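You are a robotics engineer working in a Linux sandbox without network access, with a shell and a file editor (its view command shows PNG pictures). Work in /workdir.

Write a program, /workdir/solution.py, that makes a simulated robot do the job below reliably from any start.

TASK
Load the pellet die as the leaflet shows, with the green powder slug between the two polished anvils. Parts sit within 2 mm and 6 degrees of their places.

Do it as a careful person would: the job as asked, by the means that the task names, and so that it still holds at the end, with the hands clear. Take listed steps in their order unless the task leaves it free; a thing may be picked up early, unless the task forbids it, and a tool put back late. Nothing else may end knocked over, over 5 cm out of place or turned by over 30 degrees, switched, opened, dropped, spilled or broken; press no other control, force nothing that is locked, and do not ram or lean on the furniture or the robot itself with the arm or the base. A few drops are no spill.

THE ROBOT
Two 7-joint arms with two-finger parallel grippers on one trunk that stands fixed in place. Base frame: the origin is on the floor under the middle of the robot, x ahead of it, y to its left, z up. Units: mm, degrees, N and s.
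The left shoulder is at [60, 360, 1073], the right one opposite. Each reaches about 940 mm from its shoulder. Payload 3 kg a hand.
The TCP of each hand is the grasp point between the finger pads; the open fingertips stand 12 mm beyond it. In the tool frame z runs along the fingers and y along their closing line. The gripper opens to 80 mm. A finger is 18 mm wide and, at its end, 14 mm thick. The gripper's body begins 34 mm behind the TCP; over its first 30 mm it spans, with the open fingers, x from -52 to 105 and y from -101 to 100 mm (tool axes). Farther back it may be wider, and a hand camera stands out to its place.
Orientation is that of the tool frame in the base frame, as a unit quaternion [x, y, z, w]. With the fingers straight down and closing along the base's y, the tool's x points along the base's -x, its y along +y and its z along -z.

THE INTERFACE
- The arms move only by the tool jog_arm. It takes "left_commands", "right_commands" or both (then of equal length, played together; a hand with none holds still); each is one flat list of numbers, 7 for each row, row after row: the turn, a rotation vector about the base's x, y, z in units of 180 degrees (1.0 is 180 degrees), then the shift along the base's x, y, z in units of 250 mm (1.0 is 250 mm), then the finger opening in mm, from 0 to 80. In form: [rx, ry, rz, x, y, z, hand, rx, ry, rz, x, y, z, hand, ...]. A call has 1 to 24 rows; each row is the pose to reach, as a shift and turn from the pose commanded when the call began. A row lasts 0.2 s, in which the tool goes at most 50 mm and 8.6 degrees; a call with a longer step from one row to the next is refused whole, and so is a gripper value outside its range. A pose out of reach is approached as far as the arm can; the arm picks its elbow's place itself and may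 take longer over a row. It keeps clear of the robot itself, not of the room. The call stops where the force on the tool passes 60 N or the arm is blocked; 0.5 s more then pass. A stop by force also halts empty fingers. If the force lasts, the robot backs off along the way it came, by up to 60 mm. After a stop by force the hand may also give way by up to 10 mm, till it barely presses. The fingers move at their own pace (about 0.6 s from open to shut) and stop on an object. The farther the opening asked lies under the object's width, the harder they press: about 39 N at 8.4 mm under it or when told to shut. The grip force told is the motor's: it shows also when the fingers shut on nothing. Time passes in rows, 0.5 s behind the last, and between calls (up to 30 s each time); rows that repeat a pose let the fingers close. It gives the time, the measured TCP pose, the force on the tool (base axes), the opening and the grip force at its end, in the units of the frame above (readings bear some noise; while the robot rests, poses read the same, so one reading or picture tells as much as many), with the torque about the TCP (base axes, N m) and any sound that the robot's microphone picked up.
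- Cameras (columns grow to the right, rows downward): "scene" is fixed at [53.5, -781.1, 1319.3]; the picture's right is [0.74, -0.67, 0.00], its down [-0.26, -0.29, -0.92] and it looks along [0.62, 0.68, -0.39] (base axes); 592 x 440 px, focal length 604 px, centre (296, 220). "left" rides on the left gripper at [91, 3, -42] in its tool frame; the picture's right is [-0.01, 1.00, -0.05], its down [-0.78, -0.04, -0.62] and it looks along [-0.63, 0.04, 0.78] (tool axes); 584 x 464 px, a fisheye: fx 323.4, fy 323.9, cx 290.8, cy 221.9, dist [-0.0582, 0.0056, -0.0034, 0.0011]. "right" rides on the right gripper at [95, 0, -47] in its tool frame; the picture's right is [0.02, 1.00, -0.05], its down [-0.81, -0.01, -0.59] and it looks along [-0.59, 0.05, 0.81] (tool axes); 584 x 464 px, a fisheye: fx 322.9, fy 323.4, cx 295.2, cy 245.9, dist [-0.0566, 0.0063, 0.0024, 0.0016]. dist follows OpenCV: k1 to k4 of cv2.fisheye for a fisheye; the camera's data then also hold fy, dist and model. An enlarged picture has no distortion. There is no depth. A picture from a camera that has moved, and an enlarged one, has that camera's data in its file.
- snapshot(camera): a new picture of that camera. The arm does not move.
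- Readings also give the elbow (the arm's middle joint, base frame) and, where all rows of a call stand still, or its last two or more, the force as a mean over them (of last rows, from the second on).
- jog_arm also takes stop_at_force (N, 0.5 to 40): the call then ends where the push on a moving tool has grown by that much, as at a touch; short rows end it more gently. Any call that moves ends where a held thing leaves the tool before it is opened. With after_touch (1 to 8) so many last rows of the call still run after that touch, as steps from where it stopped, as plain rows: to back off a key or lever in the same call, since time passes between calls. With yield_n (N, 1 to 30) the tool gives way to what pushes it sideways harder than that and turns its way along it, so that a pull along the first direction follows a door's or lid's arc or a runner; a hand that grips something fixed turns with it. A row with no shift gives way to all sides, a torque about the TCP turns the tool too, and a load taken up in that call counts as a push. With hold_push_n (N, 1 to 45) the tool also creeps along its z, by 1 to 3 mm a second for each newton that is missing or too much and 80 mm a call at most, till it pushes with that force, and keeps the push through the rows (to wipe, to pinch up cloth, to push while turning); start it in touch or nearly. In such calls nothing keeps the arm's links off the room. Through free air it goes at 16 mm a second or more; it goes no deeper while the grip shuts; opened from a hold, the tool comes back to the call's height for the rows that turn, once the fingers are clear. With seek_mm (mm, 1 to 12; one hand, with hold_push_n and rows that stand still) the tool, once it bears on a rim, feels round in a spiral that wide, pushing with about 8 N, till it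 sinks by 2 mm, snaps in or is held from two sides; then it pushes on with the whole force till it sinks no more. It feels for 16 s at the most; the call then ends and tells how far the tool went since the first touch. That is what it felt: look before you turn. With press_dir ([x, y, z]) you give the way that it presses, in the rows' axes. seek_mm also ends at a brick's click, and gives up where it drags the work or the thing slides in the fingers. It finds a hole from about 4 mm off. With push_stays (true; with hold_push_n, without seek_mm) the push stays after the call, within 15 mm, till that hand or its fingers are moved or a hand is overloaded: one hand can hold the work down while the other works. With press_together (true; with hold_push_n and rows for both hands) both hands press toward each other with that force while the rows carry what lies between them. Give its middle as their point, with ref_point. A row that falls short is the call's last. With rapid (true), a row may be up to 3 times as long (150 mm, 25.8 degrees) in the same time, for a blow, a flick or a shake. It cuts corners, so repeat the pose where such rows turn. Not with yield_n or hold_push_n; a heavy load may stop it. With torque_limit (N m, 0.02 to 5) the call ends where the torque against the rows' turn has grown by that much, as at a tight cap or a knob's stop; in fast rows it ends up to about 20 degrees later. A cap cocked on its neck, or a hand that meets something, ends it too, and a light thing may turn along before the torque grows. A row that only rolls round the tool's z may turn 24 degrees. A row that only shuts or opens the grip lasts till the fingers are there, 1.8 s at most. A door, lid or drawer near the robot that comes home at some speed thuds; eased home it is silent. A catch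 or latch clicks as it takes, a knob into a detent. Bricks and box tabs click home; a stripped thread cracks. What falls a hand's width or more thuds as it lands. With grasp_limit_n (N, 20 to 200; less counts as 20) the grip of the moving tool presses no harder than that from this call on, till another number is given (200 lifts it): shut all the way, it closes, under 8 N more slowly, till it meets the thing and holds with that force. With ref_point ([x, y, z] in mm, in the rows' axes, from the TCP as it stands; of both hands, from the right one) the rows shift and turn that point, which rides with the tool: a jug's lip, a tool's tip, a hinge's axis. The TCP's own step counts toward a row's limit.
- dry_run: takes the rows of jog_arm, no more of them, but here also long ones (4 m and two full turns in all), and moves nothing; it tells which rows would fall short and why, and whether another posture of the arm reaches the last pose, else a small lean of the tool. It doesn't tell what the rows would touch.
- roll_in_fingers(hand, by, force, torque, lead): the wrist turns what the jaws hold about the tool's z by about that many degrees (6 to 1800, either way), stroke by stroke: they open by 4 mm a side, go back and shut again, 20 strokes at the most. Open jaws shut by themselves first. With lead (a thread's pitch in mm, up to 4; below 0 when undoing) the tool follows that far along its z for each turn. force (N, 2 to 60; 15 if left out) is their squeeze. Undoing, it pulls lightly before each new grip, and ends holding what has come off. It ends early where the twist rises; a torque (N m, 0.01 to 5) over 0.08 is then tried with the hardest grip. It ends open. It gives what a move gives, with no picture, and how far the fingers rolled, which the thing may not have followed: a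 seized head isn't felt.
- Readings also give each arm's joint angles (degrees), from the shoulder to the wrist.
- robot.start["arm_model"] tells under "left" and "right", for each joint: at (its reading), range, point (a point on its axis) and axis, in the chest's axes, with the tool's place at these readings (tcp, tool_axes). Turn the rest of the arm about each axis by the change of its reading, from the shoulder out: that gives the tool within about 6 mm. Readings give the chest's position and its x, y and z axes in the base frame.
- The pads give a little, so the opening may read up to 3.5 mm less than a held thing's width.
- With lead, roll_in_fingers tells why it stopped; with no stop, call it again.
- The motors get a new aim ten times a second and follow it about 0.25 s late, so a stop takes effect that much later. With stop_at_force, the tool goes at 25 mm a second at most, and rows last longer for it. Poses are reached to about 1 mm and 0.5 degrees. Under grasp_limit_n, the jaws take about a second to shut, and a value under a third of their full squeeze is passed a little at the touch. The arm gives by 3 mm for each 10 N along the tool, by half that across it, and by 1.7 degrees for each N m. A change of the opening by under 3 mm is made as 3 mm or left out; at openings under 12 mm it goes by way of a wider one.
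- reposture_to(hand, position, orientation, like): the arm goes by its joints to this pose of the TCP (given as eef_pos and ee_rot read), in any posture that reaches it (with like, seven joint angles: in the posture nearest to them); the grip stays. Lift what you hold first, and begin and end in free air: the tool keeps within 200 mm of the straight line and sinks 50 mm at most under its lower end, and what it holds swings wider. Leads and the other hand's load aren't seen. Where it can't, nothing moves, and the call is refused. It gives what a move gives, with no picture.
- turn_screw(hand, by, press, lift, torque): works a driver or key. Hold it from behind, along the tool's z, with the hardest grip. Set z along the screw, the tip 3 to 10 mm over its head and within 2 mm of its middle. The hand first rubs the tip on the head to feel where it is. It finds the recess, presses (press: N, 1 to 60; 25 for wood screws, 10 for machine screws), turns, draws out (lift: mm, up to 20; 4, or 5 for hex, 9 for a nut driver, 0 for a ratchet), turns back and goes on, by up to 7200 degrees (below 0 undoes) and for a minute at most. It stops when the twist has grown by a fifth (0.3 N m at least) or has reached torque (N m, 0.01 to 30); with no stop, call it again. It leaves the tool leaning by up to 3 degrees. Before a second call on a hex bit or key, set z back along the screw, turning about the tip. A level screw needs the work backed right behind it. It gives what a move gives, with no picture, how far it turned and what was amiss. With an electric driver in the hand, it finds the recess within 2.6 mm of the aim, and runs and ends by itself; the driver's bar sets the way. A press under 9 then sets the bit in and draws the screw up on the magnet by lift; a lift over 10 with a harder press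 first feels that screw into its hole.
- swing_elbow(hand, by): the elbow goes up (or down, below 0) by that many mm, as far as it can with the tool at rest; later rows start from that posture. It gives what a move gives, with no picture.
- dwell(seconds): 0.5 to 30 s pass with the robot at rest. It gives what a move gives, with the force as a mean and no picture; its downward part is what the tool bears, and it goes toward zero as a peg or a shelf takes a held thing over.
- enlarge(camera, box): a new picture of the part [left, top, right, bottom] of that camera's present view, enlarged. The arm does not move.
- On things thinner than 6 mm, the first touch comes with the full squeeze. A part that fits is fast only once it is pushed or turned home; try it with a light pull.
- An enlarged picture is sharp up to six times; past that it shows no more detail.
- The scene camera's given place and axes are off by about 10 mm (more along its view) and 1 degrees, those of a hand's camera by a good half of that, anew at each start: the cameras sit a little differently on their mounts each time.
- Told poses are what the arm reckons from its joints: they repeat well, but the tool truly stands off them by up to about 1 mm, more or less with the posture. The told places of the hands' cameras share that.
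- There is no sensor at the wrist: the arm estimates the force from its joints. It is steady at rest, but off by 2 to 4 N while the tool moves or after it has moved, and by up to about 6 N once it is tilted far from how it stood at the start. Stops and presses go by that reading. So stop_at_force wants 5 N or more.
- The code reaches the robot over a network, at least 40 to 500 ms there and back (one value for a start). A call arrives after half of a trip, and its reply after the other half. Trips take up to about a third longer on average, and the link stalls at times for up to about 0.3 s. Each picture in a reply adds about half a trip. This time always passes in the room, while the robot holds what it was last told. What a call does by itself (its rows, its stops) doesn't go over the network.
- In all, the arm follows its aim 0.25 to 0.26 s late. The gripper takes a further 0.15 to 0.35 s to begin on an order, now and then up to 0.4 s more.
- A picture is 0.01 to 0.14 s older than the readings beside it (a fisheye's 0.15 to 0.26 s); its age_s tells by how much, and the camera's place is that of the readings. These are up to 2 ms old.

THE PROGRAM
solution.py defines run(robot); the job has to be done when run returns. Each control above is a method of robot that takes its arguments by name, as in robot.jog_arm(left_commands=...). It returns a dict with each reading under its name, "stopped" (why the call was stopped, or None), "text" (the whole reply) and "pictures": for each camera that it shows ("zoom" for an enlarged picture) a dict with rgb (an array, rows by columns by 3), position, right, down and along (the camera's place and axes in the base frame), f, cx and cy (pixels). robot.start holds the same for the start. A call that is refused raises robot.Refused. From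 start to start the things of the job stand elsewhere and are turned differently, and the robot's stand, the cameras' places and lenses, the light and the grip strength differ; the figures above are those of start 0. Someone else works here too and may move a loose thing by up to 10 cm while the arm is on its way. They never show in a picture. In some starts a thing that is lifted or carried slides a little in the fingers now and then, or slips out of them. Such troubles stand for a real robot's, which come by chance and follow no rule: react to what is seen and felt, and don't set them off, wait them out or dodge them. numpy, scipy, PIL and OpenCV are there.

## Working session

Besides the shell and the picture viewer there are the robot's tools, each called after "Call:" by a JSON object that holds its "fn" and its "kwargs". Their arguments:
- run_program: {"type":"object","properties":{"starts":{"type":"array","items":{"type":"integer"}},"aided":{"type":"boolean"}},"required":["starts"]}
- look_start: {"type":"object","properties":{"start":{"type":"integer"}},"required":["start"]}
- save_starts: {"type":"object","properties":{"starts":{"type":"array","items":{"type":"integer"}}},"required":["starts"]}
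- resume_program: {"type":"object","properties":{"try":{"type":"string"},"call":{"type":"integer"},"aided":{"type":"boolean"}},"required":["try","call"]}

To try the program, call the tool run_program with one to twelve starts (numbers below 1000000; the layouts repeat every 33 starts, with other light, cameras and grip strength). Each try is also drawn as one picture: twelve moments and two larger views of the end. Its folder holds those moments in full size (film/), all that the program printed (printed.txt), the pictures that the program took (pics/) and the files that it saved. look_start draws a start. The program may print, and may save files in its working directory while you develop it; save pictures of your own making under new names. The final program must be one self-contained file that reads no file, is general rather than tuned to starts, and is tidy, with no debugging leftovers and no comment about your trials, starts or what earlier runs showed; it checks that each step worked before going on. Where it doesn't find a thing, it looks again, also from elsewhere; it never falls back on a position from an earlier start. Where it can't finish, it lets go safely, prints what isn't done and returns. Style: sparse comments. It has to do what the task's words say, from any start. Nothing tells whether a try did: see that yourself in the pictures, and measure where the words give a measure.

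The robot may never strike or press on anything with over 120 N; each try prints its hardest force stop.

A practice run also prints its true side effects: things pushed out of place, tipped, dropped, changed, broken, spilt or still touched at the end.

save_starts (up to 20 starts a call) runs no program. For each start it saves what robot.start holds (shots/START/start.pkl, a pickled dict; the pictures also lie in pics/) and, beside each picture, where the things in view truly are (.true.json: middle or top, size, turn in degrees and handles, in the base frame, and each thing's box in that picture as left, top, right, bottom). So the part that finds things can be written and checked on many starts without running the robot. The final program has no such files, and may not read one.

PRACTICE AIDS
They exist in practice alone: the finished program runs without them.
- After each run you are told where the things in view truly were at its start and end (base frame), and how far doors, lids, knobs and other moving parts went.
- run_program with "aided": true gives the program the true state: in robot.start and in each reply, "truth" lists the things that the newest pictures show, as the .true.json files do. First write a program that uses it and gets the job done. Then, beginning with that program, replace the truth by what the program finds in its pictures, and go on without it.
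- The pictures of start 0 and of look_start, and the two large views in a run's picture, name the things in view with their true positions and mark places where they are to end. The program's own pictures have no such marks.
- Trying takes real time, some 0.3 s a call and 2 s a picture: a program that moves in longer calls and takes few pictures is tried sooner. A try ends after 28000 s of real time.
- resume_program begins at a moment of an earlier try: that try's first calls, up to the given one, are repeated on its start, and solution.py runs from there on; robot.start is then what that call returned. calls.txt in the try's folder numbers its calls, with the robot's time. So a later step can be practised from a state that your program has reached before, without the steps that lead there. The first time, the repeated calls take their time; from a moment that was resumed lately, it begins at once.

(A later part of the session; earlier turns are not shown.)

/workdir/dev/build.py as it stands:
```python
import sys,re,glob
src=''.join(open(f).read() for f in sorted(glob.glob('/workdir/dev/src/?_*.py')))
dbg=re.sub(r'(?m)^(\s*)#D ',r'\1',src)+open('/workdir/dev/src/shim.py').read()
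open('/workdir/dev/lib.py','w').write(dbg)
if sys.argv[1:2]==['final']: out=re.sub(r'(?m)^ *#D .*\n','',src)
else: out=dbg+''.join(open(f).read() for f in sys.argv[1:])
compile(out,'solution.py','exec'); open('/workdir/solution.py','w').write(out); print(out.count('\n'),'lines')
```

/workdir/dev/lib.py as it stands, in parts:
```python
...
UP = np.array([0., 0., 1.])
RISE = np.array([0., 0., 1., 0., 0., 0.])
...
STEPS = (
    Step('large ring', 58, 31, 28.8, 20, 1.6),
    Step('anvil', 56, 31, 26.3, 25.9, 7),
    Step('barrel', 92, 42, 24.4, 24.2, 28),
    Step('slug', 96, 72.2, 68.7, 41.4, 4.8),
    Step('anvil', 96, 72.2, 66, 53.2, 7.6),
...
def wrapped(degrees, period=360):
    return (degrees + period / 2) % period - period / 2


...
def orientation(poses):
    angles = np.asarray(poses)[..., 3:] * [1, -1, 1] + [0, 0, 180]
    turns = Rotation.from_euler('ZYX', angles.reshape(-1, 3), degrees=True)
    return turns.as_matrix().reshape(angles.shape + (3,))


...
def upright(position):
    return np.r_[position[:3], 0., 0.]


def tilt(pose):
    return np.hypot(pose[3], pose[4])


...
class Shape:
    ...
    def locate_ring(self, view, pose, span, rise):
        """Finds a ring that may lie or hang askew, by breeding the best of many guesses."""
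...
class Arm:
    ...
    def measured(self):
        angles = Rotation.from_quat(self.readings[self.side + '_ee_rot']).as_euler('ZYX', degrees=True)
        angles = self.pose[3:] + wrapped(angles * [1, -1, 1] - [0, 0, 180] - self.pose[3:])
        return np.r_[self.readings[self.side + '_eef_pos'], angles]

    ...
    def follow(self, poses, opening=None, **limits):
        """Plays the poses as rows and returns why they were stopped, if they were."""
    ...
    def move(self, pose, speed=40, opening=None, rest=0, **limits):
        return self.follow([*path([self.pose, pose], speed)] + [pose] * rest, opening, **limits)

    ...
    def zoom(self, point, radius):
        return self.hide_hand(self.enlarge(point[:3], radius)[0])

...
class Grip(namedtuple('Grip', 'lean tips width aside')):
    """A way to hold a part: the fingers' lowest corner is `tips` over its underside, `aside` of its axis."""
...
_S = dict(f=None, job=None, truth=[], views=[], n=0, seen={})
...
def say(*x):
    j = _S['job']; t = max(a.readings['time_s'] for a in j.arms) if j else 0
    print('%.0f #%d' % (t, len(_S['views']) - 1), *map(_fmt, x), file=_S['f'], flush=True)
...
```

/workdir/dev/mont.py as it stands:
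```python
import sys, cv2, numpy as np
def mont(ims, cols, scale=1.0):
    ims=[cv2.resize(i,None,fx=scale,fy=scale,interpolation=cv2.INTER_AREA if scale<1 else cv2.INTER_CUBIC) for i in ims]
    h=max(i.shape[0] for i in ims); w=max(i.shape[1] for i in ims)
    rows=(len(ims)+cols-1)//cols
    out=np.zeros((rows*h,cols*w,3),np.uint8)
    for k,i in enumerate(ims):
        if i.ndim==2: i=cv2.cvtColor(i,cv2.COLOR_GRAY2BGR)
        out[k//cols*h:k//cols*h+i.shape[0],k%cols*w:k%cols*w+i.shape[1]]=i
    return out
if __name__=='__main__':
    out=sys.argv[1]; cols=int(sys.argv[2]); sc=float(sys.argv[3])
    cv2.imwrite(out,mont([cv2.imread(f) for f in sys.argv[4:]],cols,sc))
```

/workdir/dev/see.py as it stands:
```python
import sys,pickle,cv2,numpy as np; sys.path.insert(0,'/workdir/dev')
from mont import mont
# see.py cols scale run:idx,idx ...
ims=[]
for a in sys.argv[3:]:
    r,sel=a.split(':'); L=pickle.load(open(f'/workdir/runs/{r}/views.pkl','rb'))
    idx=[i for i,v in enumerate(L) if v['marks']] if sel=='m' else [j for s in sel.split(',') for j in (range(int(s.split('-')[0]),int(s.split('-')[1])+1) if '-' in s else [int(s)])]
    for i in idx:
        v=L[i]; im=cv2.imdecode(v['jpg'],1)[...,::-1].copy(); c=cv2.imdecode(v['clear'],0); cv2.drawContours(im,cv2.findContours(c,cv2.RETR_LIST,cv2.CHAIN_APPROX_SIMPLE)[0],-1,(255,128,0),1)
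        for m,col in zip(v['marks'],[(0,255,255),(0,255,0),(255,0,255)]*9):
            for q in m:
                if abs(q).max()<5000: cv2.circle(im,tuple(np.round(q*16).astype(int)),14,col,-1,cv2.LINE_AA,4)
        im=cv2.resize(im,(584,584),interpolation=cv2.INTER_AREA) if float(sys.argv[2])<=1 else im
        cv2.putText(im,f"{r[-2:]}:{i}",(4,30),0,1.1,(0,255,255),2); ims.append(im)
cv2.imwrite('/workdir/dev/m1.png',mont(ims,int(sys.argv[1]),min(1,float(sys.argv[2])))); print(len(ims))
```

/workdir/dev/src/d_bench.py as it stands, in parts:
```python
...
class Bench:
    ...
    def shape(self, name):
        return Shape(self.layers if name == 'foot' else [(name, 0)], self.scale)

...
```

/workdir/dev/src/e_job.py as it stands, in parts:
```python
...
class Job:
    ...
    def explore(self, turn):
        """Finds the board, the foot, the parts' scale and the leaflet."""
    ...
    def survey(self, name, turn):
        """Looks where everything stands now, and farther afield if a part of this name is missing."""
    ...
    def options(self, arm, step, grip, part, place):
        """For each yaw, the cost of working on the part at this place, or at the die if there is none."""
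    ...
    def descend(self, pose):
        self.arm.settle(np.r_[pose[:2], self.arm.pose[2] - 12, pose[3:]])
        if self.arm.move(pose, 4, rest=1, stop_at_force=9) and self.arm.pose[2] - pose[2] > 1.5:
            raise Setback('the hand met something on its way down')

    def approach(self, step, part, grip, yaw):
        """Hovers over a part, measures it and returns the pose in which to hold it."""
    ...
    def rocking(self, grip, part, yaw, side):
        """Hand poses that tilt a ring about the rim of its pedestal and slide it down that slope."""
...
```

View /workdir/dev/m1.png

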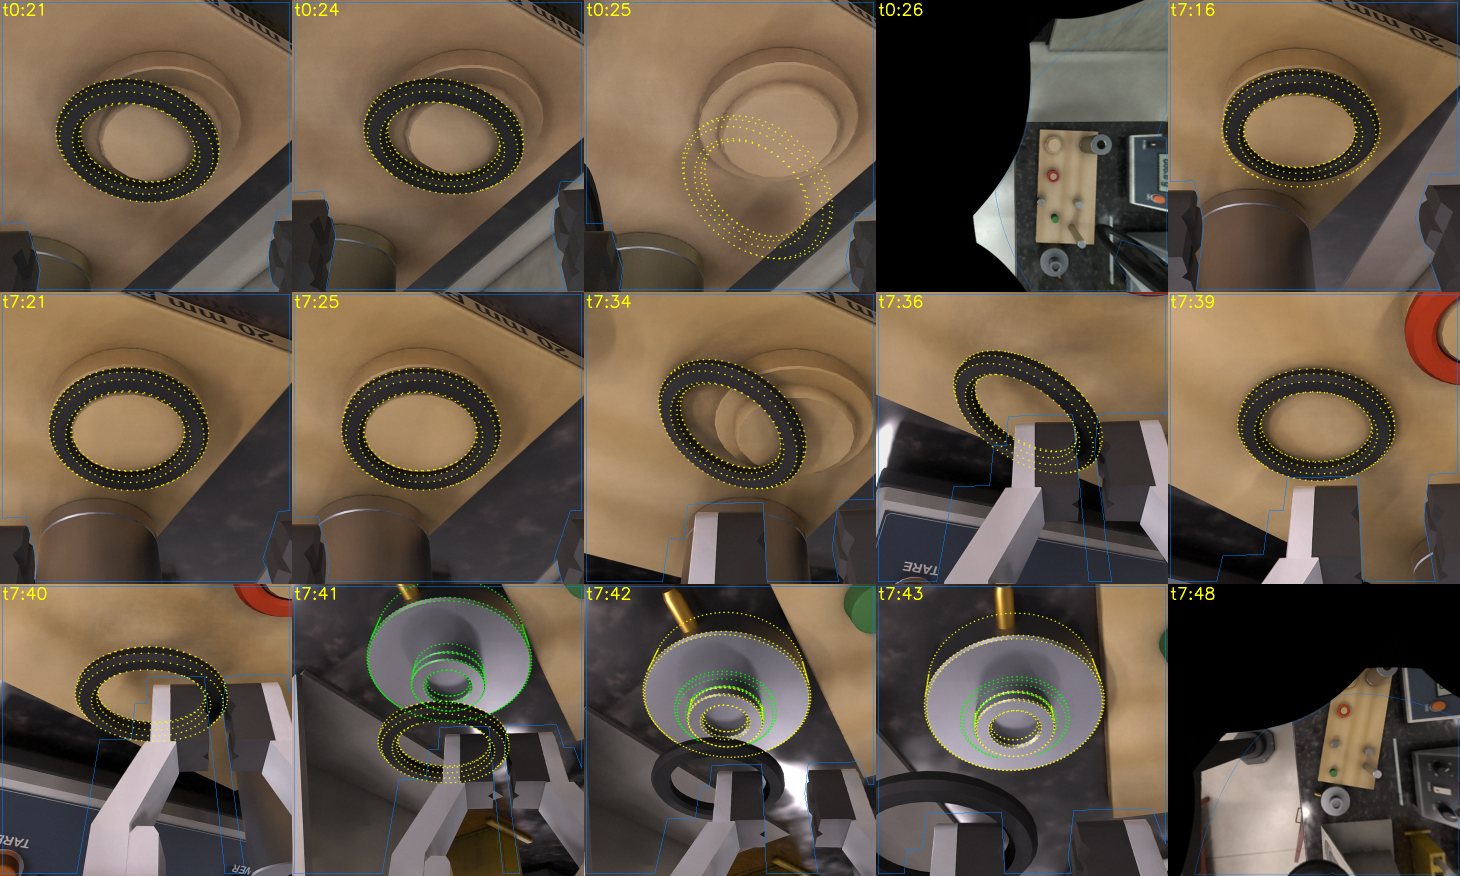

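```bash
cd /workdir; cat dev/lifts.py | head -30; python3 dev/lifts.py 20 | grep -i -E "large|^la" | cut -c1-130 | head -60
```

```text
import sys,glob,re,pickle,numpy as np
for d in sorted(glob.glob('/workdir/runs/*_start*')):
    n=int(d.split('/')[-1][:3])
    if not int(sys.argv[1])<=n<=int(sys.argv[2] if len(sys.argv)>2 else 999): continue
    L=open(d+'/out.txt').read().splitlines(); V=pickle.load(open(d+'/views.pkl','rb')); o=''; last=None
    for i,l in enumerate(L):
        w=l.split()
        if len(w)>3 and w[2]=='PLAN': name=w[3]; lean=re.search(r'lean (\S+)',l)[1]
        if ' in air' in l:
            t=[x for x in L[:i] if ' touch ' in x][-1].split(); v=V[int(w[1][1:])+1]
            T=[x for x in v['truth'] if x['name']==name+' seal ring']
            rel=v['pose'][2]-T[0]['centre'][2] if T else 99
            if (name,lean)!=last: o+='\n   %s lean %s k%.3f:'%(name,lean,v['k']); last=(name,lean)
            o+=' %s(%.1f,%.1f>%.1f)'%('OK' if rel<14 else 'x',float(t[-2])-float(t[-3]),float(t[-1]),float(w[-1]))+('t%d'%T[0]['tilt'] if T and T[0]['tilt'] else '')
    print(d.split('/')[-1],o)Traceback (most recent call last):
  File "/workdir/dev/lifts.py", line 5, in <module>
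    L=open(d+'/out.txt').read().splitlines(); V=pickle.load(open(d+'/views.pkl','rb')); o=''; last=None
                                                            ~~~~^^^^^^^^^^^^^^^^^^^^^
FileNotFoundError: [Errno 2] No such file or directory: '/workdir/runs/020_start9/views.pkl'
```

```bash
cd /workdir; sed -i "s|^    L=open(d+'/out.txt')|    if not glob.glob(d+'/views.pkl'): continue\n    L=open(d+'/out.txt')|" dev/lifts.py; python3 dev/lifts.py 20 | grep -B1 -E "large" | grep -v '^--' | tr '\n' ' ' | sed 's/ 02/\n02/g' | cut -c1-260
```

```text
023_start9     large lean 0 k1.035: x(0.4,0.7>0.1) OK(0.2,0.9>0.2)
024_start9     large lean 0 k1.035: OK(0.2,0.7>1.1)
025_start0     large lean 0 k0.951: x(0.4,1.9>0.2) x(0.4,0.8>0.0) x(0.4,1.1>0.0) x(0.4,1.0>35.9)t2 x(-0.5,0.5>0.1)t4 OK(0.4,1.7>0.3)t4
025_start1     large lean -8 k1.062: x(-0.1,1.7>0.0) x(0.5,0.4>0.1) OK(-0.1,1.1>1.2)
025_start2     large lean -15 k0.968: OK(0.1,0.6>0.2)
026_start12     large lean -8 k0.963: x(0.0,1.3>0.0)t1 x(-0.1,0.7>0.0) x(-0.1,1.5>0.1)t1 x(-0.3,0.7>0.1)t18 x(-0.4,0.4>0.2)t22 x(-0.1,1.4>0.1)t21 OK(0.2,0.5>0.8)t21
026_start13     large lean 25 k0.984: x(-0.2,0.5>0.1)
026_start14     large lean 32 k1.061: x(0.5,1.6>0.1)t4 x(0.2,0.6>0.1) x(0.2,1.4>0.0) x(-0.5,0.7>0.0) x(-0.2,0.8>0.0) x(-0.2,1.3>0.1) x(-0.2,0.8>0.0) x(-0.5,0.7>0.0)
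026_start21     large lean 0 k1.070: x(0.4,0.6>0.0)t7 x(0.4,0.5>0.1)t17 x(0.1,1.0>0.0)t17    large lean -8 k1.070: OK(0.3,1.0>0.0)t16 OK(0.3,0.4>0.0)t17
026_start22     large lean -8 k1.011: OK(-0.2,0.6>0.2) OK(-0.4,0.8>1.1)
026_start5     large lean -15 k0.989: OK(0.1,0.6>0.1) OK(0.1,0.4>0.7)
026_start6     large lean -8 k1.079: x(-0.2,1.3>0.0)t3 x(0.0,1.4>0.1)t3 x(0.5,0.4>0.0)t3 x(0.0,1.6>0.0)t3 OK(0.0,0.9>1.0)    large lean -15 k1.079: OK(0.0,1.8>0.1)t3 x(0.5,0.9>0.1)t4 x(0.4,1.6>0.0)t2 x(0.4,0.9>0.1)t17 x(0.2,0.5>0.0)t17 x(0.4,0.5>0.2)t17    lar
026_start7     large lean 0 k0.945: x(0.1,1.1>0.1) x(0.4,0.5>0.1) x(0.1,0.7>0.0)t1 x(-0.2,1.4>0.0)t2 x(0.1,1.8>0.1)t4 OK(0.1,1.0>0.8)t3 
```

```bash
cd /workdir; cat > dev/x_tip.py <<'E'

def experiment(job):
    job.explore(0); job.survey('large ring', 0)
    b, arm, step = job.bench, job.arm, STEPS[0]
    part = [p for p in b.parts if p.name == 'large ring'][0]
    grip = Grip(0, .6, 48 * b.scale, 0); yaw = 195; side = -1
    def F(): return np.array(arm.readings['left_ft_force'])
    def look(tag):
        view = arm.zoom(part.pose[:3] + 3 * UP, 40)
        pose, share = b.shape('large ring').locate_ring(view, part.pose, 12, 10)
        say('X   ring', tag, pose - part.pose, '%.2f' % share)
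    def poses_for(hold, seq, pv):
        out = []
        pivot = part.pose[:3] + side * pv * grip.width * orientation(hold)[:, 1]
        for roll, slide, lift in seq:
            p = hold + side * roll * np.array([0, 0, 0, 0, 0, 1])
            p[:3] = pivot + orientation(p) @ ((hold[:3] - pivot) @ orientation(hold)) + slide * side * orientation(hold)[:, 1] + lift * UP
            out.append(p)
        return out
    variants = [('roll', .38, [(r, 0, 0) for r in (2, 4, 5, 6, 7, 8, 9, 10, 12)]),
                ('roll press', .38, [(r, 0, -1.5) for r in (2, 4, 5, 6, 7, 8, 9, 10, 12)]),
                ('lift', .38, [(0, 0, z) for z in (1, 2, 3, 4, 5)]),
                ('lift side', .38, [(0, 1.5, z) for z in (0, 1, 2, 3, 4, 5)]),
                ('roll small pivot', .2, [(r, 0, 0) for r in (2, 4, 5, 6, 7, 8, 9, 10, 12)]),
                ]
    for name, pv, seq in variants:
        try: hold = job.approach(step, part, grip, yaw)
        except Setback: break
        job.descend(hold); arm.grip(grip.width - 5); m0, f0 = arm.measured(), F()
        say('X', name, part.pose, arm.width, arm.squeeze, f0, m0 - hold)
        for i, (s, p) in enumerate(zip(seq, poses_for(hold, seq, pv))):
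            why = arm.follow([p])
            say('X  ', np.array(s, float), (arm.measured() - m0)[[2, 5]], arm.width, arm.squeeze, F() - f0, 'STOP' if why else '')
            if arm.squeeze < 4 or i == len(seq) - 1 or i == 3: look('')
            if arm.squeeze < 4: break
        else:
            arm.move(hold, 1)
        arm.grip(grip.width + 8); arm.move(hold + 20 * RISE, 5)
E
python3 dev/build.py dev/x_tip.py
```

```text
1492 lines
```

Call:
{"fn": "run_program", "kwargs": {"starts": [7], "aided": true}}

```text
start 7: the program ran to its end; ended at 79 s after 71 calls; force stops 0; side effects: none; picture: runs/035_start7/film.png
truly, at the start (base frame, mm): die foot middle [740.0, -5.0, 874.0], turned 79.0 degrees; large seal ring middle [757.0, 339.0, 881.0], turned 168.0 degrees; polished anvil middle [723.0, 167.0, 878.0], turned -103.0 degrees; die barrel middle [829.0, 342.0, 893.0], turned -18.0 degrees; green powder slug middle [720.0, 93.0, 876.0], turned 24.0 degrees; polished anvil middle [809.0, 149.0, 878.0], turned -62.0 degrees; long plunger middle [807.0, 108.0, 894.0], turned 166.0 degrees; small seal ring middle [743.0, 255.0, 881.0], turned 171.0 degrees; die parts board middle [778.0, 217.0, 871.0], turned -99.0 degrees; balance power switch middle [947.0, 358.0, 910.0], turned to -7.0 degrees (shut -7.0, open 7.0); balance tare button middle [964.0, 216.0, 911.0], slid to -0.0 (shut 0.0, open 3.0); die leaflet middle [820.0, -295.0, 992.0], turned -86.0 degrees; hot plate stirrer heat dial middle [973.0, 75.0, 912.0], turned to 63.9 degrees (shut 0.0, open 240.0); glass rod middle [918.0, 51.0, 863.0], turned -84.0 degrees
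truly, at the end (base frame, mm): die foot middle [740.0, -5.0, 874.0], turned 79.0 degrees; large seal ring middle [760.0, 340.0, 883.0], turned 175.0 degrees; polished anvil middle [719.0, 168.0, 878.0], turned -104.0 degrees; die barrel middle [830.0, 339.0, 893.0], turned -20.0 degrees; green powder slug middle [713.0, 94.0, 876.0], turned 22.0 degrees; polished anvil middle [803.0, 147.0, 878.0], turned -64.0 degrees; long plunger middle [800.0, 106.0, 894.0], turned 164.0 degrees; small seal ring middle [742.0, 254.0, 881.0], turned 169.0 degrees; die parts board middle [775.0, 215.0, 871.0], turned -101.0 degrees; balance power switch middle [947.0, 358.0, 910.0], turned to -7.0 degrees (shut -7.0, open 7.0); balance tare button middle [964.0, 216.0, 911.0], slid to -0.0 (shut 0.0, open 3.0); balance middle [1059.0, 297.0, 897.0], turned -84.0 degrees; main bench first top drawer middle [845.0, 129.0, 687.0], slid to 0.0 (shut 0.0, open 370.0); glass rod middle [918.0, 51.0, 863.0], turned -84.0 degrees; hot plate stirrer heat dial middle [973.0, 75.0, 912.0], turned to 63.9 degrees (shut 0.0, open 240.0); balance pan middle [1101.0, 301.0, 946.0], slid to 0.0 (shut -1.0, open 6.0)
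truly, parts that move: balance power switch turns from -7 (shut) to 7 (open) degrees: -7 at the start, -7 to -7 on the way, -7 at the end; balance tare button slides from 0 (shut) to 3 (open) mm: -0 at the start, -0 to -0 on the way, -0 at the end; hot plate stirrer heat dial turns from 0 (shut) to 240 (open) degrees: 63.9 at the start, 63.9 to 63.9 on the way, 63.9 at the end; hot plate stirrer power switch turns from -7 (shut) to 7 (open) degrees: -7 at the start, -7 to -7 on the way, -7 at the end; balance pan slides from -1 (shut) to 6 (open) mm: 0 at the start, 0 to 0 on the way, 0 at the end; hot plate stirrer speed dial turns from 0 (shut) to 240 (open) degrees: 93.3 at the start, 93.3 to 93.3 on the way, 93.3 at the end; main bench first top drawer slides from 0 (shut) to 370 (open) mm: 0 at the start, 0 to 0 on the way, 0 at the end
```

```bash
cd /workdir; grep " X " runs/035_start7/out.txt | cut -d' ' -f2- | cut -c1-150
```

```text
#12 X roll [756.9 337.8 879.9 -0.1 0.1] 44.20 23.70 [-0.9 1.2 1.4] [0.5 0.1 -0.2 0.6 0.0 0.1]
#12 X   [2.0 0.0 0.0] [0.1 -1.5] 44.20 23.10 [0.6 -0.2 -1.7] 
#12 X   [4.0 0.0 0.0] [0.5 -3.1] 44.20 24.10 [-0.4 -1.0 -2.1] 
#12 X   [5.0 0.0 0.0] [0.8 -4.1] 44.20 23.30 [0.5 0.1 -2.1] 
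#12 X   [6.0 0.0 0.0] [2.9 -6.0] 44.20 24.40 [0.2 -1.7 -1.8] 
#13 X   ring  [-0.0 -0.2 2.4 4.7 0.7] 0.88
#13 X   [7.0 0.0 0.0] [2.1 -7.2] 44.20 23.60 [0.2 -1.4 -1.8] 
#13 X   [8.0 0.0 0.0] [2.3 -8.3] 44.20 24.00 [-1.6 -1.5 -2.4] 
#13 X   [9.0 0.0 0.0] [2.5 -8.9] 44.20 23.20 [-1.5 -1.6 -2.2] 
#13 X   [10.0 0.0 0.0] [3.0 -10.2] 44.20 23.70 [0.2 -1.4 -3.3] 
#13 X   [12.0 0.0 0.0] [3.8 -12.3] 44.20 23.70 [-0.6 -1.8 -2.9] 
#14 X   ring  [-0.2 -0.2 3.8 10.8 2.4] 0.86
#15 X roll press [757.4 337.7 881.7 0.5 -1.4] 39.50 0.100 [-0.5 2.5 0.3] [0.3 0.1 0.5 0.1 -0.1 -0.1]
#15 X   [2.0 0.0 -1.5] [-1.3 -2.0] 39.50 1.000 [0.1 -1.1 -1.1] 
#16 X   ring  [12.2 4.4 -4.6 -1.4 -1.6] 0.69
```

```bash
cd /workdir; cat > dev/x_tip.py <<'E'

def experiment(job):
    job.explore(0); job.survey('large ring', 0)
    b, arm, step = job.bench, job.arm, STEPS[0]
    part = [p for p in b.parts if p.name == 'large ring'][0]
    yaw = 200; side = -1; z0 = None
    def F(): return np.array(arm.readings['left_ft_force'])
    def look():
        view = arm.zoom(part.pose[:3] + 3 * UP, 40)
        pose, share = b.shape('large ring').locate_ring(view, part.pose, 12, 10)
        return pose - part.pose, '%.2f' % share
    def poses_for(hold, seq, pv):
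        out = []
        pivot = part.pose[:3] + side * pv * grip.width * orientation(hold)[:, 1]
        for roll, slide, lift in seq:
            p = hold + side * roll * np.array([0, 0, 0, 0, 0, 1])
            p[:3] = pivot + orientation(p) @ ((hold[:3] - pivot) @ orientation(hold)) + slide * side * orientation(hold)[:, 1] + lift * UP
            out.append(p)
        return out
    R = (3, 5, 6, 7, 8, 9, 10, 11, 13)
    variants = [('roll', 1, .38, [(r, 0, 0) for r in R]),
                ('roll', 0, .38, [(r, 0, 0) for r in R]),
                ('roll press', 0, .38, [(r, 0, -1.5) for r in R]),
                ('lift', 0, .38, [(0, 0, z) for z in (1, 2, 3, 4, 5)]),
                ('roll small pivot', 0, .25, [(r, 0, 0) for r in R]),
                ('lift side', 0, .38, [(0, 1.5, z) for z in (0, 1, 2, 3, 4, 5)]),
                ('roll side', 0, .38, [(r, 1.5, 0) for r in R]),
                ]
    for name, tips, pv, seq in variants * 2:
        grip = Grip(0, tips, 48 * b.scale, 0)
        try: job.approach(step, part, grip, yaw)
        except Setback: break
        z0 = z0 or part.pose[2]; part.pose = upright(np.r_[part.pose[:2], z0]); hold = grip.pose(part.pose, yaw)
        job.descend(hold); arm.grip(grip.width - 5); m0, f0 = arm.measured(), F(); w0 = arm.width, arm.squeeze; zs = []
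        for i, (s, p) in enumerate(zip(seq, poses_for(hold, seq, pv))):
            why = arm.follow([p]); zs.append((arm.measured() - m0)[2])
            if arm.squeeze < 4: break
        say('X', name, 'tips %.1f' % (tips + (m0 - hold)[2]), np.array(w0), s, np.array(zs), np.array([arm.width, arm.squeeze]), 'STOP' if why else '', *look())
        arm.move(hold, 1)
        arm.grip(grip.width + 8); arm.move(hold + 20 * RISE, 5)
E
python3 dev/build.py dev/x_tip.py
```

```text
1494 lines
```

Call:
{"fn": "run_program", "kwargs": {"starts": [0], "aided": true}}

```text
start 0: the program ran to its end; ended at 256 s after 216 calls; force stops 0; side effects: the hand isn't clear of die seal; picture: runs/036_start0/film.png
truly, at the start (base frame, mm): die foot middle [674.0, -72.0, 864.0], turned -161.0 degrees; large seal ring middle [661.0, 263.0, 869.0], turned -4.0 degrees; polished anvil middle [629.0, 105.0, 866.0], turned -113.0 degrees; die barrel middle [762.0, 256.0, 881.0], turned 99.0 degrees; green powder slug middle [667.0, 59.0, 864.0], turned -169.0 degrees; polished anvil middle [728.0, 99.0, 866.0], turned -60.0 degrees; long plunger middle [716.0, 31.0, 882.0], turned -51.0 degrees; small seal ring middle [658.0, 180.0, 869.0], turned -7.0 degrees; die leaflet middle [686.0, -392.0, 982.0], turned -90.0 degrees; die parts board middle [700.0, 147.0, 860.0], turned -92.0 degrees; balance power switch middle [907.0, 251.0, 895.0], turned to -7.0 degrees (shut -7.0, open 7.0); balance tare button middle [909.0, 122.0, 896.0], slid to -0.0 (shut 0.0, open 3.0); chalk suspension tube middle [875.0, -228.0, 902.0], turned -90.0 degrees; chalk suspension tube middle [876.0, -305.0, 902.0], turned -90.0 degrees; hot plate stirrer speed dial middle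 [896.0, -123.0, 902.0], turned to 101.3 degrees (shut 0.0, open 240.0)
truly, at the end (base frame, mm): die foot middle [674.0, -72.0, 864.0], turned -161.0 degrees; large seal ring middle [664.0, 268.0, 871.0], turned 5.0 degrees; polished anvil middle [628.0, 109.0, 866.0], turned -113.0 degrees; die barrel middle [761.0, 259.0, 881.0], turned 98.0 degrees; green powder slug middle [666.0, 64.0, 864.0], turned -168.0 degrees; polished anvil middle [727.0, 103.0, 866.0], turned -60.0 degrees; long plunger middle [714.0, 35.0, 882.0], turned -53.0 degrees; small seal ring middle [659.0, 182.0, 869.0], turned -5.0 degrees; die parts board middle [701.0, 149.0, 860.0], turned -92.0 degrees; balance power switch middle [907.0, 251.0, 895.0], turned to -7.0 degrees (shut -7.0, open 7.0); balance tare button middle [909.0, 122.0, 896.0], slid to -0.0 (shut 0.0, open 3.0); main bench first top drawer middle [773.0, 40.0, 677.0], slid to 0.0 (shut 0.0, open 370.0); balance middle [1002.0, 186.0, 883.0], turned -90.0 degrees; glass rod middle [839.0, -45.0, 853.0], turned -90.0 degrees; hot plate stirrer heat dial middle [895.0, -26.0, 902.0], turned to 200.2 degrees (shut 0.0, open 240.0); balance pan middle [1041.0, 187.0, 927.0], slid to -0.0 (shut -1.0, open 6.0)
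truly, parts that move: balance power switch turns from -7 (shut) to 7 (open) degrees: -7 at the start, -7 to -7 on the way, -7 at the end; balance tare button slides from 0 (shut) to 3 (open) mm: -0 at the start, -0 to -0 on the way, -0 at the end; hot plate stirrer speed dial turns from 0 (shut) to 240 (open) degrees: 101.3 at the start, 101.3 to 101.3 on the way, 101.3 at the end; hot plate stirrer heat dial turns from 0 (shut) to 240 (open) degrees: 200.2 at the start, 200.2 to 200.2 on the way, 200.2 at the end; hot plate stirrer power switch turns from -7 (shut) to 7 (open) degrees: -7 at the start, -7 to -7 on the way, -7 at the end; balance pan slides from -1 (shut) to 6 (open) mm: -0 at the start, -0 to -0 on the way, -0 at the end; main bench first top drawer slides from 0 (shut) to 370 (open) mm: 0 at the start, 0 to 0 on the way, 0 at the end
```

```bash
cd /workdir; grep " X " runs/036_start0/out.txt | cut -d' ' -f2- | cut -c1-190
```

```text
#13 X roll tips 0.7 [44.5 15.5] [7 0 0] [0.7 1.0 2.4 2.6] [41.0 1.2] STOP [-1.3 0.5 2.2 1.4 -2.5] 0.69
#15 X roll tips 0.3 [44.5 14.9] [9 0 0] [0.7 1.5 1.8 3.1 3.3 3.2] [41.0 0.9]  [-1.0 0.7 2.2 1.3 -1.6] 0.68
#17 X roll press tips 0.1 [44.5 14.7] [13 0 -1.500] [0.6 1.4 2.5 2.7 2.9 3.3 3.5 3.8 4.3] [40.6 0.8] STOP [0.3 1.0 2.5 4.8 1.1] 0.88
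#19 X lift tips 0.2 [44.5 14.4] [0 0 1] [1.2] [41.0 1.0]  [3.9 1.2 -0.3 -5.9 -5.0] 0.89
#21 X roll small pivot tips 0.6 [44.8 15.6] [3 0 0] [0.8] [41.0 0.9] STOP [8.3 3.4 -3.0 -3.1 -6.3] 0.79
#23 X lift side tips 0.3 [44.2 15.6] [0 1.500 3] [0.3 0.3 0.4 2.6] [40.3 0.5] STOP [10.2 2.2 -2.9 0.8 -5.7] 0.78
#25 X roll side tips 0.2 [43.5 12.2] [3 1.500 0] [1.1] [40.6 1.4] STOP [9.0 1.7 -2.1 0.7 -3.5] 0.80
#27 X roll tips 1.0 [43.5 11.4] [5 0 0] [0.9 2.4] [40.6 0.0] STOP [0.9 1.2 1.6 -6.7 -2.7] 0.88
#29 X roll tips 0.3 [43.2 10.5] [3 0 0] [1.3] [41.0 1.0] STOP [5.3 1.7 -1.7 -3.6 -4.3] 0.84
#31 X roll press tips 0.1 [43.5 11.3] [3 0 -1.500] [1.4] [41.0 1.0] STOP [7.1 2.2 -1.0 -3.5 -5.5] 0.80
#33 X lift tips 0.2 [43.2 9.1] [0 0 2] [0.0 1.4] [41.3 2.3]  [2.8 0.8 1.1 -6.9 -1.8] 0.87
#35 X roll small pivot tips 0.3 [43.8 13.1] [3 0 0] [1.1] [40.6 0.3] STOP [8.3 2.8 -2.6 -1.9 -3.8] 0.78
#37 X lift side tips 0.7 [43.2 7.4] [0 1.500 2] [-0.2 -0.1 0.9] [41.3 1.1]  [6.3 0.7 1.2 -10.3 -3.5] 0.83
#39 X roll side tips 0.5 [43.8 10.7] [3 1.500 0] [0.6] [41.0 0.5] STOP [6.9 0.9 1.0 -6.8 -0.6] 0.77
```

```bash
cd /workdir; python3 dev/see.py 5 0.5 036_start0:12-21
```

```text
10
```

View /workdir/dev/m1.png

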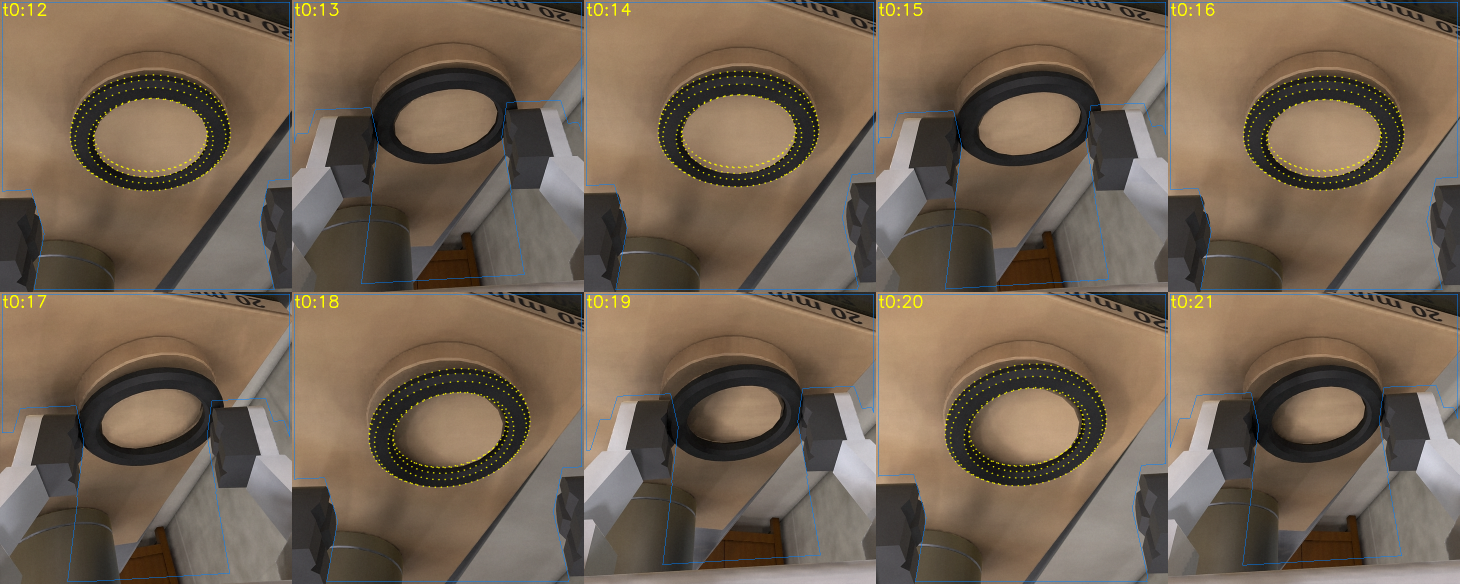

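```bash
cd /workdir; cat > dev/x_tip.py <<'E'

def experiment(job):
    job.explore(0); job.survey('large ring', 0)
    b, arm, step = job.bench, job.arm, STEPS[0]
    part = [p for p in b.parts if p.name == 'large ring'][0]
    grip = Grip(0, .4, 48 * b.scale, 0); home = None
    yaws, cost = job.options(arm, step, grip, part, part.pose); yaw = yaws[(cost + abs(yaws - 190) / 100).argmin()]
    def go(p, speed):
        stops = ''
        while arm.move(p, speed) and len(stops) < 3: stops += '!'
        return '%s%.1f' % (stops, arm.squeeze)
    for under, speed in [(5, 1), (9, 1), (14, 1), (3, 1), (5, 8), (9, 8), (14, 8), (3, 8)] * 2:
        for _ in range(3):
            try: hold = job.approach(step, part, grip, yaw); break
            except Setback:
                if part not in b.parts: b.parts.append(part)
        else: return
        home = hold if home is None else home
        job.descend(hold); arm.grip(grip.width - under); log = [np.array([arm.width, arm.squeeze])]
        log.append(go(hold + 8 * RISE, speed))
        log.append(go(hold + 8 * RISE + [0, 6, 0, 0, 0, 0], 6))
        log.append(go(home + 8 * RISE, 6))
        arm.zoom(part.pose[:3] + 8 * UP, 40)
        t = [t for t in _S['truth'] if t['name'] == 'large seal ring'][0]
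        say('X', under, speed, 'tilt0 %.0f' % tilt(part.pose), *log, 'HELD' if arm.measured()[2] - t['centre'][2] < 13 else 'fell', 'tilt', t['tilt'], (np.array(t['centre']) - home[:3])[:2])
        arm.move(home + RISE, 2, stop_at_force=6)
        arm.grip(grip.width + 8); arm.move(home + 20 * RISE, 5)
        part.pose = upright(np.r_[home[:2], part.pose[2]])
E
python3 dev/build.py dev/x_tip.py
```

```text
1482 lines
```

Call:
{"fn": "run_program", "kwargs": {"starts": [0,23], "aided": true}}

```text
start 0: the program ran to its end; ended at 184 s after 154 calls; force stops 0; side effects: die board is still touched; picture: runs/037_start0/film.png
truly, at the start (base frame, mm): die foot middle [674.0, -72.0, 864.0], turned -161.0 degrees; large seal ring middle [661.0, 263.0, 869.0], turned -4.0 degrees; polished anvil middle [629.0, 105.0, 866.0], turned -113.0 degrees; die barrel middle [762.0, 256.0, 881.0], turned 99.0 degrees; green powder slug middle [667.0, 59.0, 864.0], turned -169.0 degrees; polished anvil middle [728.0, 99.0, 866.0], turned -60.0 degrees; long plunger middle [716.0, 31.0, 882.0], turned -51.0 degrees; small seal ring middle [658.0, 180.0, 869.0], turned -7.0 degrees; die leaflet middle [686.0, -392.0, 982.0], turned -90.0 degrees; die parts board middle [700.0, 147.0, 860.0], turned -92.0 degrees; balance power switch middle [907.0, 251.0, 895.0], turned to -7.0 degrees (shut -7.0, open 7.0); balance tare button middle [909.0, 122.0, 896.0], slid to -0.0 (shut 0.0, open 3.0); chalk suspension tube middle [875.0, -228.0, 902.0], turned -90.0 degrees; chalk suspension tube middle [876.0, -305.0, 902.0], turned -90.0 degrees; hot plate stirrer speed dial middle [896.0, -123.0, 902.0], turned to 101.3 degrees (shut 0.0, open 240.0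)
truly, at the end (base frame, mm): die foot middle [674.0, -72.0, 864.0], turned -161.0 degrees; large seal ring middle [659.0, 277.0, 869.0], turned -3.0 degrees; polished anvil middle [621.0, 105.0, 866.0], turned -116.0 degrees; die barrel middle [760.0, 250.0, 881.0], turned 96.0 degrees; green powder slug middle [657.0, 58.0, 864.0], turned -172.0 degrees; polished anvil middle [720.0, 95.0, 866.0], turned -63.0 degrees; long plunger middle [704.0, 27.0, 882.0], turned -55.0 degrees; small seal ring middle [653.0, 180.0, 869.0], turned -8.0 degrees; die parts board middle [694.0, 145.0, 860.0], turned -95.0 degrees; balance power switch middle [907.0, 251.0, 895.0], turned to -7.0 degrees (shut -7.0, open 7.0); balance tare button middle [909.0, 122.0, 896.0], slid to -0.0 (shut 0.0, open 3.0); main bench first top drawer middle [773.0, 40.0, 677.0], slid to 0.0 (shut 0.0, open 370.0); balance middle [1002.0, 186.0, 883.0], turned -90.0 degrees; glass rod middle [839.0, -45.0, 853.0], turned -90.0 degrees; hot plate stirrer heat dial middle [895.0, -26.0, 902.0], turned to 200.2 degrees (shut 0.0, open 240.0); balance pan middle [1041.0, 187.0, 927.0], slid to -0.0 (shut -1.0, open 6.0)
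truly, parts that move: balance power switch turns from -7 (shut) to 7 (open) degrees: -7 at the start, -7 to -7 on the way, -7 at the end; balance tare button slides from 0 (shut) to 3 (open) mm: -0 at the start, -0 to -0 on the way, -0 at the end; hot plate stirrer speed dial turns from 0 (shut) to 240 (open) degrees: 101.3 at the start, 101.3 to 101.3 on the way, 101.3 at the end; hot plate stirrer heat dial turns from 0 (shut) to 240 (open) degrees: 200.2 at the start, 200.2 to 200.2 on the way, 200.2 at the end; hot plate stirrer power switch turns from -7 (shut) to 7 (open) degrees: -7 at the start, -7 to -7 on the way, -7 at the end; balance pan slides from -1 (shut) to 6 (open) mm: -0 at the start, -0 to -0 on the way, -0 at the end; main bench first top drawer slides from 0 (shut) to 370 (open) mm: 0 at the start, 0 to 0 on the way, 0 at the end
                    ~~~~~~~~~~~~~~~~~~~~~~~~~~~~~~~~~~~~~~~~^^^^^^^^^^^
  File "solution.py", line 1473, in experiment
    job.descend(hold); arm.grip(grip.width - under); log = [np.array([arm.width, arm.squeeze])]
    ~~~~~~~~~~~^^^^^^
  File "solution.py", line 1140, in descend
    raise Setback('the hand met something on its way down')
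<run_path>.Setback: the hand met something on its way down

start 23: the program ran to its end; ended at 68 s after 61 calls; force stops 0; side effects: none; picture: runs/037_start23/film.png
truly, at the start (base frame, mm): die foot middle [767.0, -125.0, 858.0], turned 119.0 degrees; large seal ring middle [734.0, 231.0, 863.0], turned -8.0 degrees; polished anvil middle [813.0, 92.0, 860.0], turned 119.0 degrees; die barrel middle [796.0, 226.0, 877.0], turned 26.0 degrees; green powder slug middle [743.0, 55.0, 858.0], turned 148.0 degrees; polished anvil middle [779.0, 17.0, 860.0], turned -59.0 degrees; long plunger middle [844.0, 33.0, 878.0], turned -164.0 degrees; small seal ring middle [748.0, 148.0, 863.0], turned 173.0 degrees; die leaflet middle [833.0, -401.0, 975.0], turned -89.0 degrees; die parts board middle [793.0, 123.0, 853.0], turned -81.0 degrees
truly, at the end (base frame, mm): die foot middle [767.0, -125.0, 858.0], turned 119.0 degrees; large seal ring middle [701.0, 215.0, 856.0], turned -129.0 degrees; polished anvil middle [813.0, 92.0, 860.0], turned 119.0 degrees; die barrel middle [796.0, 225.0, 877.0], turned 26.0 degrees; green powder slug middle [743.0, 55.0, 858.0], turned 148.0 degrees; polished anvil middle [779.0, 17.0, 860.0], turned -58.0 degrees; long plunger middle [844.0, 33.0, 878.0], turned -164.0 degrees; small seal ring middle [748.0, 147.0, 863.0], turned 173.0 degrees; die parts board middle [793.0, 123.0, 853.0], turned -81.0 degrees; balance power switch middle [1013.0, 249.0, 891.0], turned to -7.0 degrees (shut -7.0, open 7.0); balance tare button middle [1018.0, 113.0, 892.0], slid to -0.0 (shut 0.0, open 3.0); main bench first top drawer middle [887.0, 33.0, 670.0], slid to 0.0 (shut 0.0, open 370.0);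 glass rod middle [954.0, -51.0, 846.0], turned -89.0 degrees; hot plate stirrer heat dial middle [1003.0, -28.0, 899.0], turned to 128.4 degrees (shut 0.0, open 240.0); balance middle [1115.0, 182.0, 878.0], turned -89.0 degrees; hot plate stirrer power switch middle [1005.0, -80.0, 892.0], turned to -7.0 degrees (shut -7.0, open 7.0)
truly, parts that move: balance tare button slides from 0 (shut) to 3 (open) mm: -0 at the start, -0 to -0 on the way, -0 at the end; hot plate stirrer heat dial turns from 0 (shut) to 240 (open) degrees: 128.4 at the start, 128.4 to 128.4 on the way, 128.4 at the end; balance power switch turns from -7 (shut) to 7 (open) degrees: -7 at the start, -7 to -7 on the way, -7 at the end; hot plate stirrer power switch turns from -7 (shut) to 7 (open) degrees: -7 at the start, -7 to -7 on the way, -7 at the end; balance pan slides from -1 (shut) to 6 (open) mm: 0 at the start, 0 to 0 on the way, 0 at the end; hot plate stirrer speed dial turns from 0 (shut) to 240 (open) degrees: 38.7 at the start, 38.7 to 38.7 on the way, 38.7 at the end; main bench first top drawer slides from 0 (shut) to 370 (open) mm: 0 at the start, 0 to 0 on the way, 0 at the end
```

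```bash
cd /workdir; grep -h -E " X |Error" runs/037_start*/out.txt | cut -d' ' -f2- | cut -c1-190
```

```text
#13 X 5 1 tilt0 0 [43.8 10.8] 10.6 10.8 11.0 HELD tilt 3 [-0.3 1.7]
#15 X 9 1 tilt0 0 [43.5 26.8] 26.9 27.1 26.4 HELD tilt 3 [-0.3 1.7]
#17 X 14 1 tilt0 0 [43.2 39.0] 39.5 38.8 40.0 HELD tilt 2 [-0.3 0.7]
#19 X 3 1 tilt0 1 [44.2 4.8] 5.2 4.8 !0.0 fell tilt 1 [0.7 7.7]
#22 X 5 8 tilt0 6 [43.5 11.1] !0.0 0.1 0.1 fell tilt 6 [-0.3 8.7]
#25 X 9 8 tilt0 6 [36.8 0.3] 0.1 0.1 0.1 fell tilt 17 [0.7 17.7]
#28 X 14 8 tilt0 17 [33.3 19.8] 20.2 19.7 20.1 HELD tilt 22 [-2.3 14.7]
#13 X 5 1 tilt0 2 [47.5 35.0] !0.0 0.0 0.1 fell tilt 28 [-34.0 -16.3]
```

```bash
cd /workdir; cat > dev/x_tip.py <<'E'

def experiment(job):
    job.explore(0); job.survey('large ring', 0)
    b, arm, step = job.bench, job.arm, STEPS[0]
    part = [p for p in b.parts if p.name == 'large ring'][0]
    grip = Grip(0, 1.5, 48 * b.scale, 0); home = None
    yaws, cost = job.options(arm, step, grip, part, part.pose); yaw = yaws[(cost + abs(yaws - 190) / 100).argmin()]
    def go(p, speed):
        stops = ''
        while arm.move(p, speed) and len(stops) < 3: stops += '!'
        return '%s%.1f' % (stops, arm.squeeze)
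    for kind in 'BBBBACACACAC':
        for _ in range(3):
            try: hold = job.approach(step, part, grip, yaw); job.descend(hold); break
            except Setback:
                if part not in b.parts: b.parts.append(part)
        else: return
        if home is None: home = hold
        log = ['tilt0 %.0f z %.1f' % (tilt(part.pose), hold[2] - home[2])]
        if kind == 'B':
            opening = .975 * grip.width
            for attempt in range(20):
                hold = grip.pose(part.pose, yaw + wrapped(attempt * 9.9, 26)); arm.move(hold, rest=1); arm.grip(opening)
                if .3 < arm.squeeze < 2.5: break
                opening += -.3 if arm.squeeze < 1 else .3 * (arm.squeeze < 20); arm.grip(grip.width + 8)
        else: arm.grip(grip.width - (4 if kind == 'A' else 3))
        log.append(np.array([arm.width, arm.squeeze]))
        if kind == 'A':
            for p in job.rocking(grip, part, yaw, -1)[1:13:2]:
                arm.follow([p + 2 * RISE])
                if arm.squeeze < 2: break
            log.append('roll %.0f %.1f' % (p[5], arm.squeeze))
            log.append(go(arm.pose + 4 * RISE, 1))
        elif kind == 'C':
            for z in range(1, 6):
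                arm.follow([hold + z * RISE])
                if arm.squeeze < 2: break
            log.append('at %d %.1f' % (z, arm.squeeze))
        log.append(go(hold + 8 * RISE, 1))
        log.append(go(hold + 8 * RISE + [0, 3, 0, 0, 0, 0], 6))
        log.append(go(np.r_[home[:3], hold[3:]] + 8 * RISE, 6))
        arm.zoom(part.pose[:3] + 8 * UP, 40)
        t = [t for t in _S['truth'] if t['name'] == 'large seal ring'][0]
        say('X', kind, *log, 'HELD' if arm.measured()[2] - t['centre'][2] < 14 else 'fell', 'tilt', t['tilt'], (np.array(t['centre']) - home[:3])[:2])
        arm.move(np.r_[home[:3], hold[3:]], 2, stop_at_force=6)
        arm.grip(grip.width + 8); arm.move(home + 20 * RISE, 5)
        part.pose = upright(np.r_[home[:2], part.pose[2]])
E
python3 dev/build.py dev/x_tip.py
```

```text
1501 lines
```

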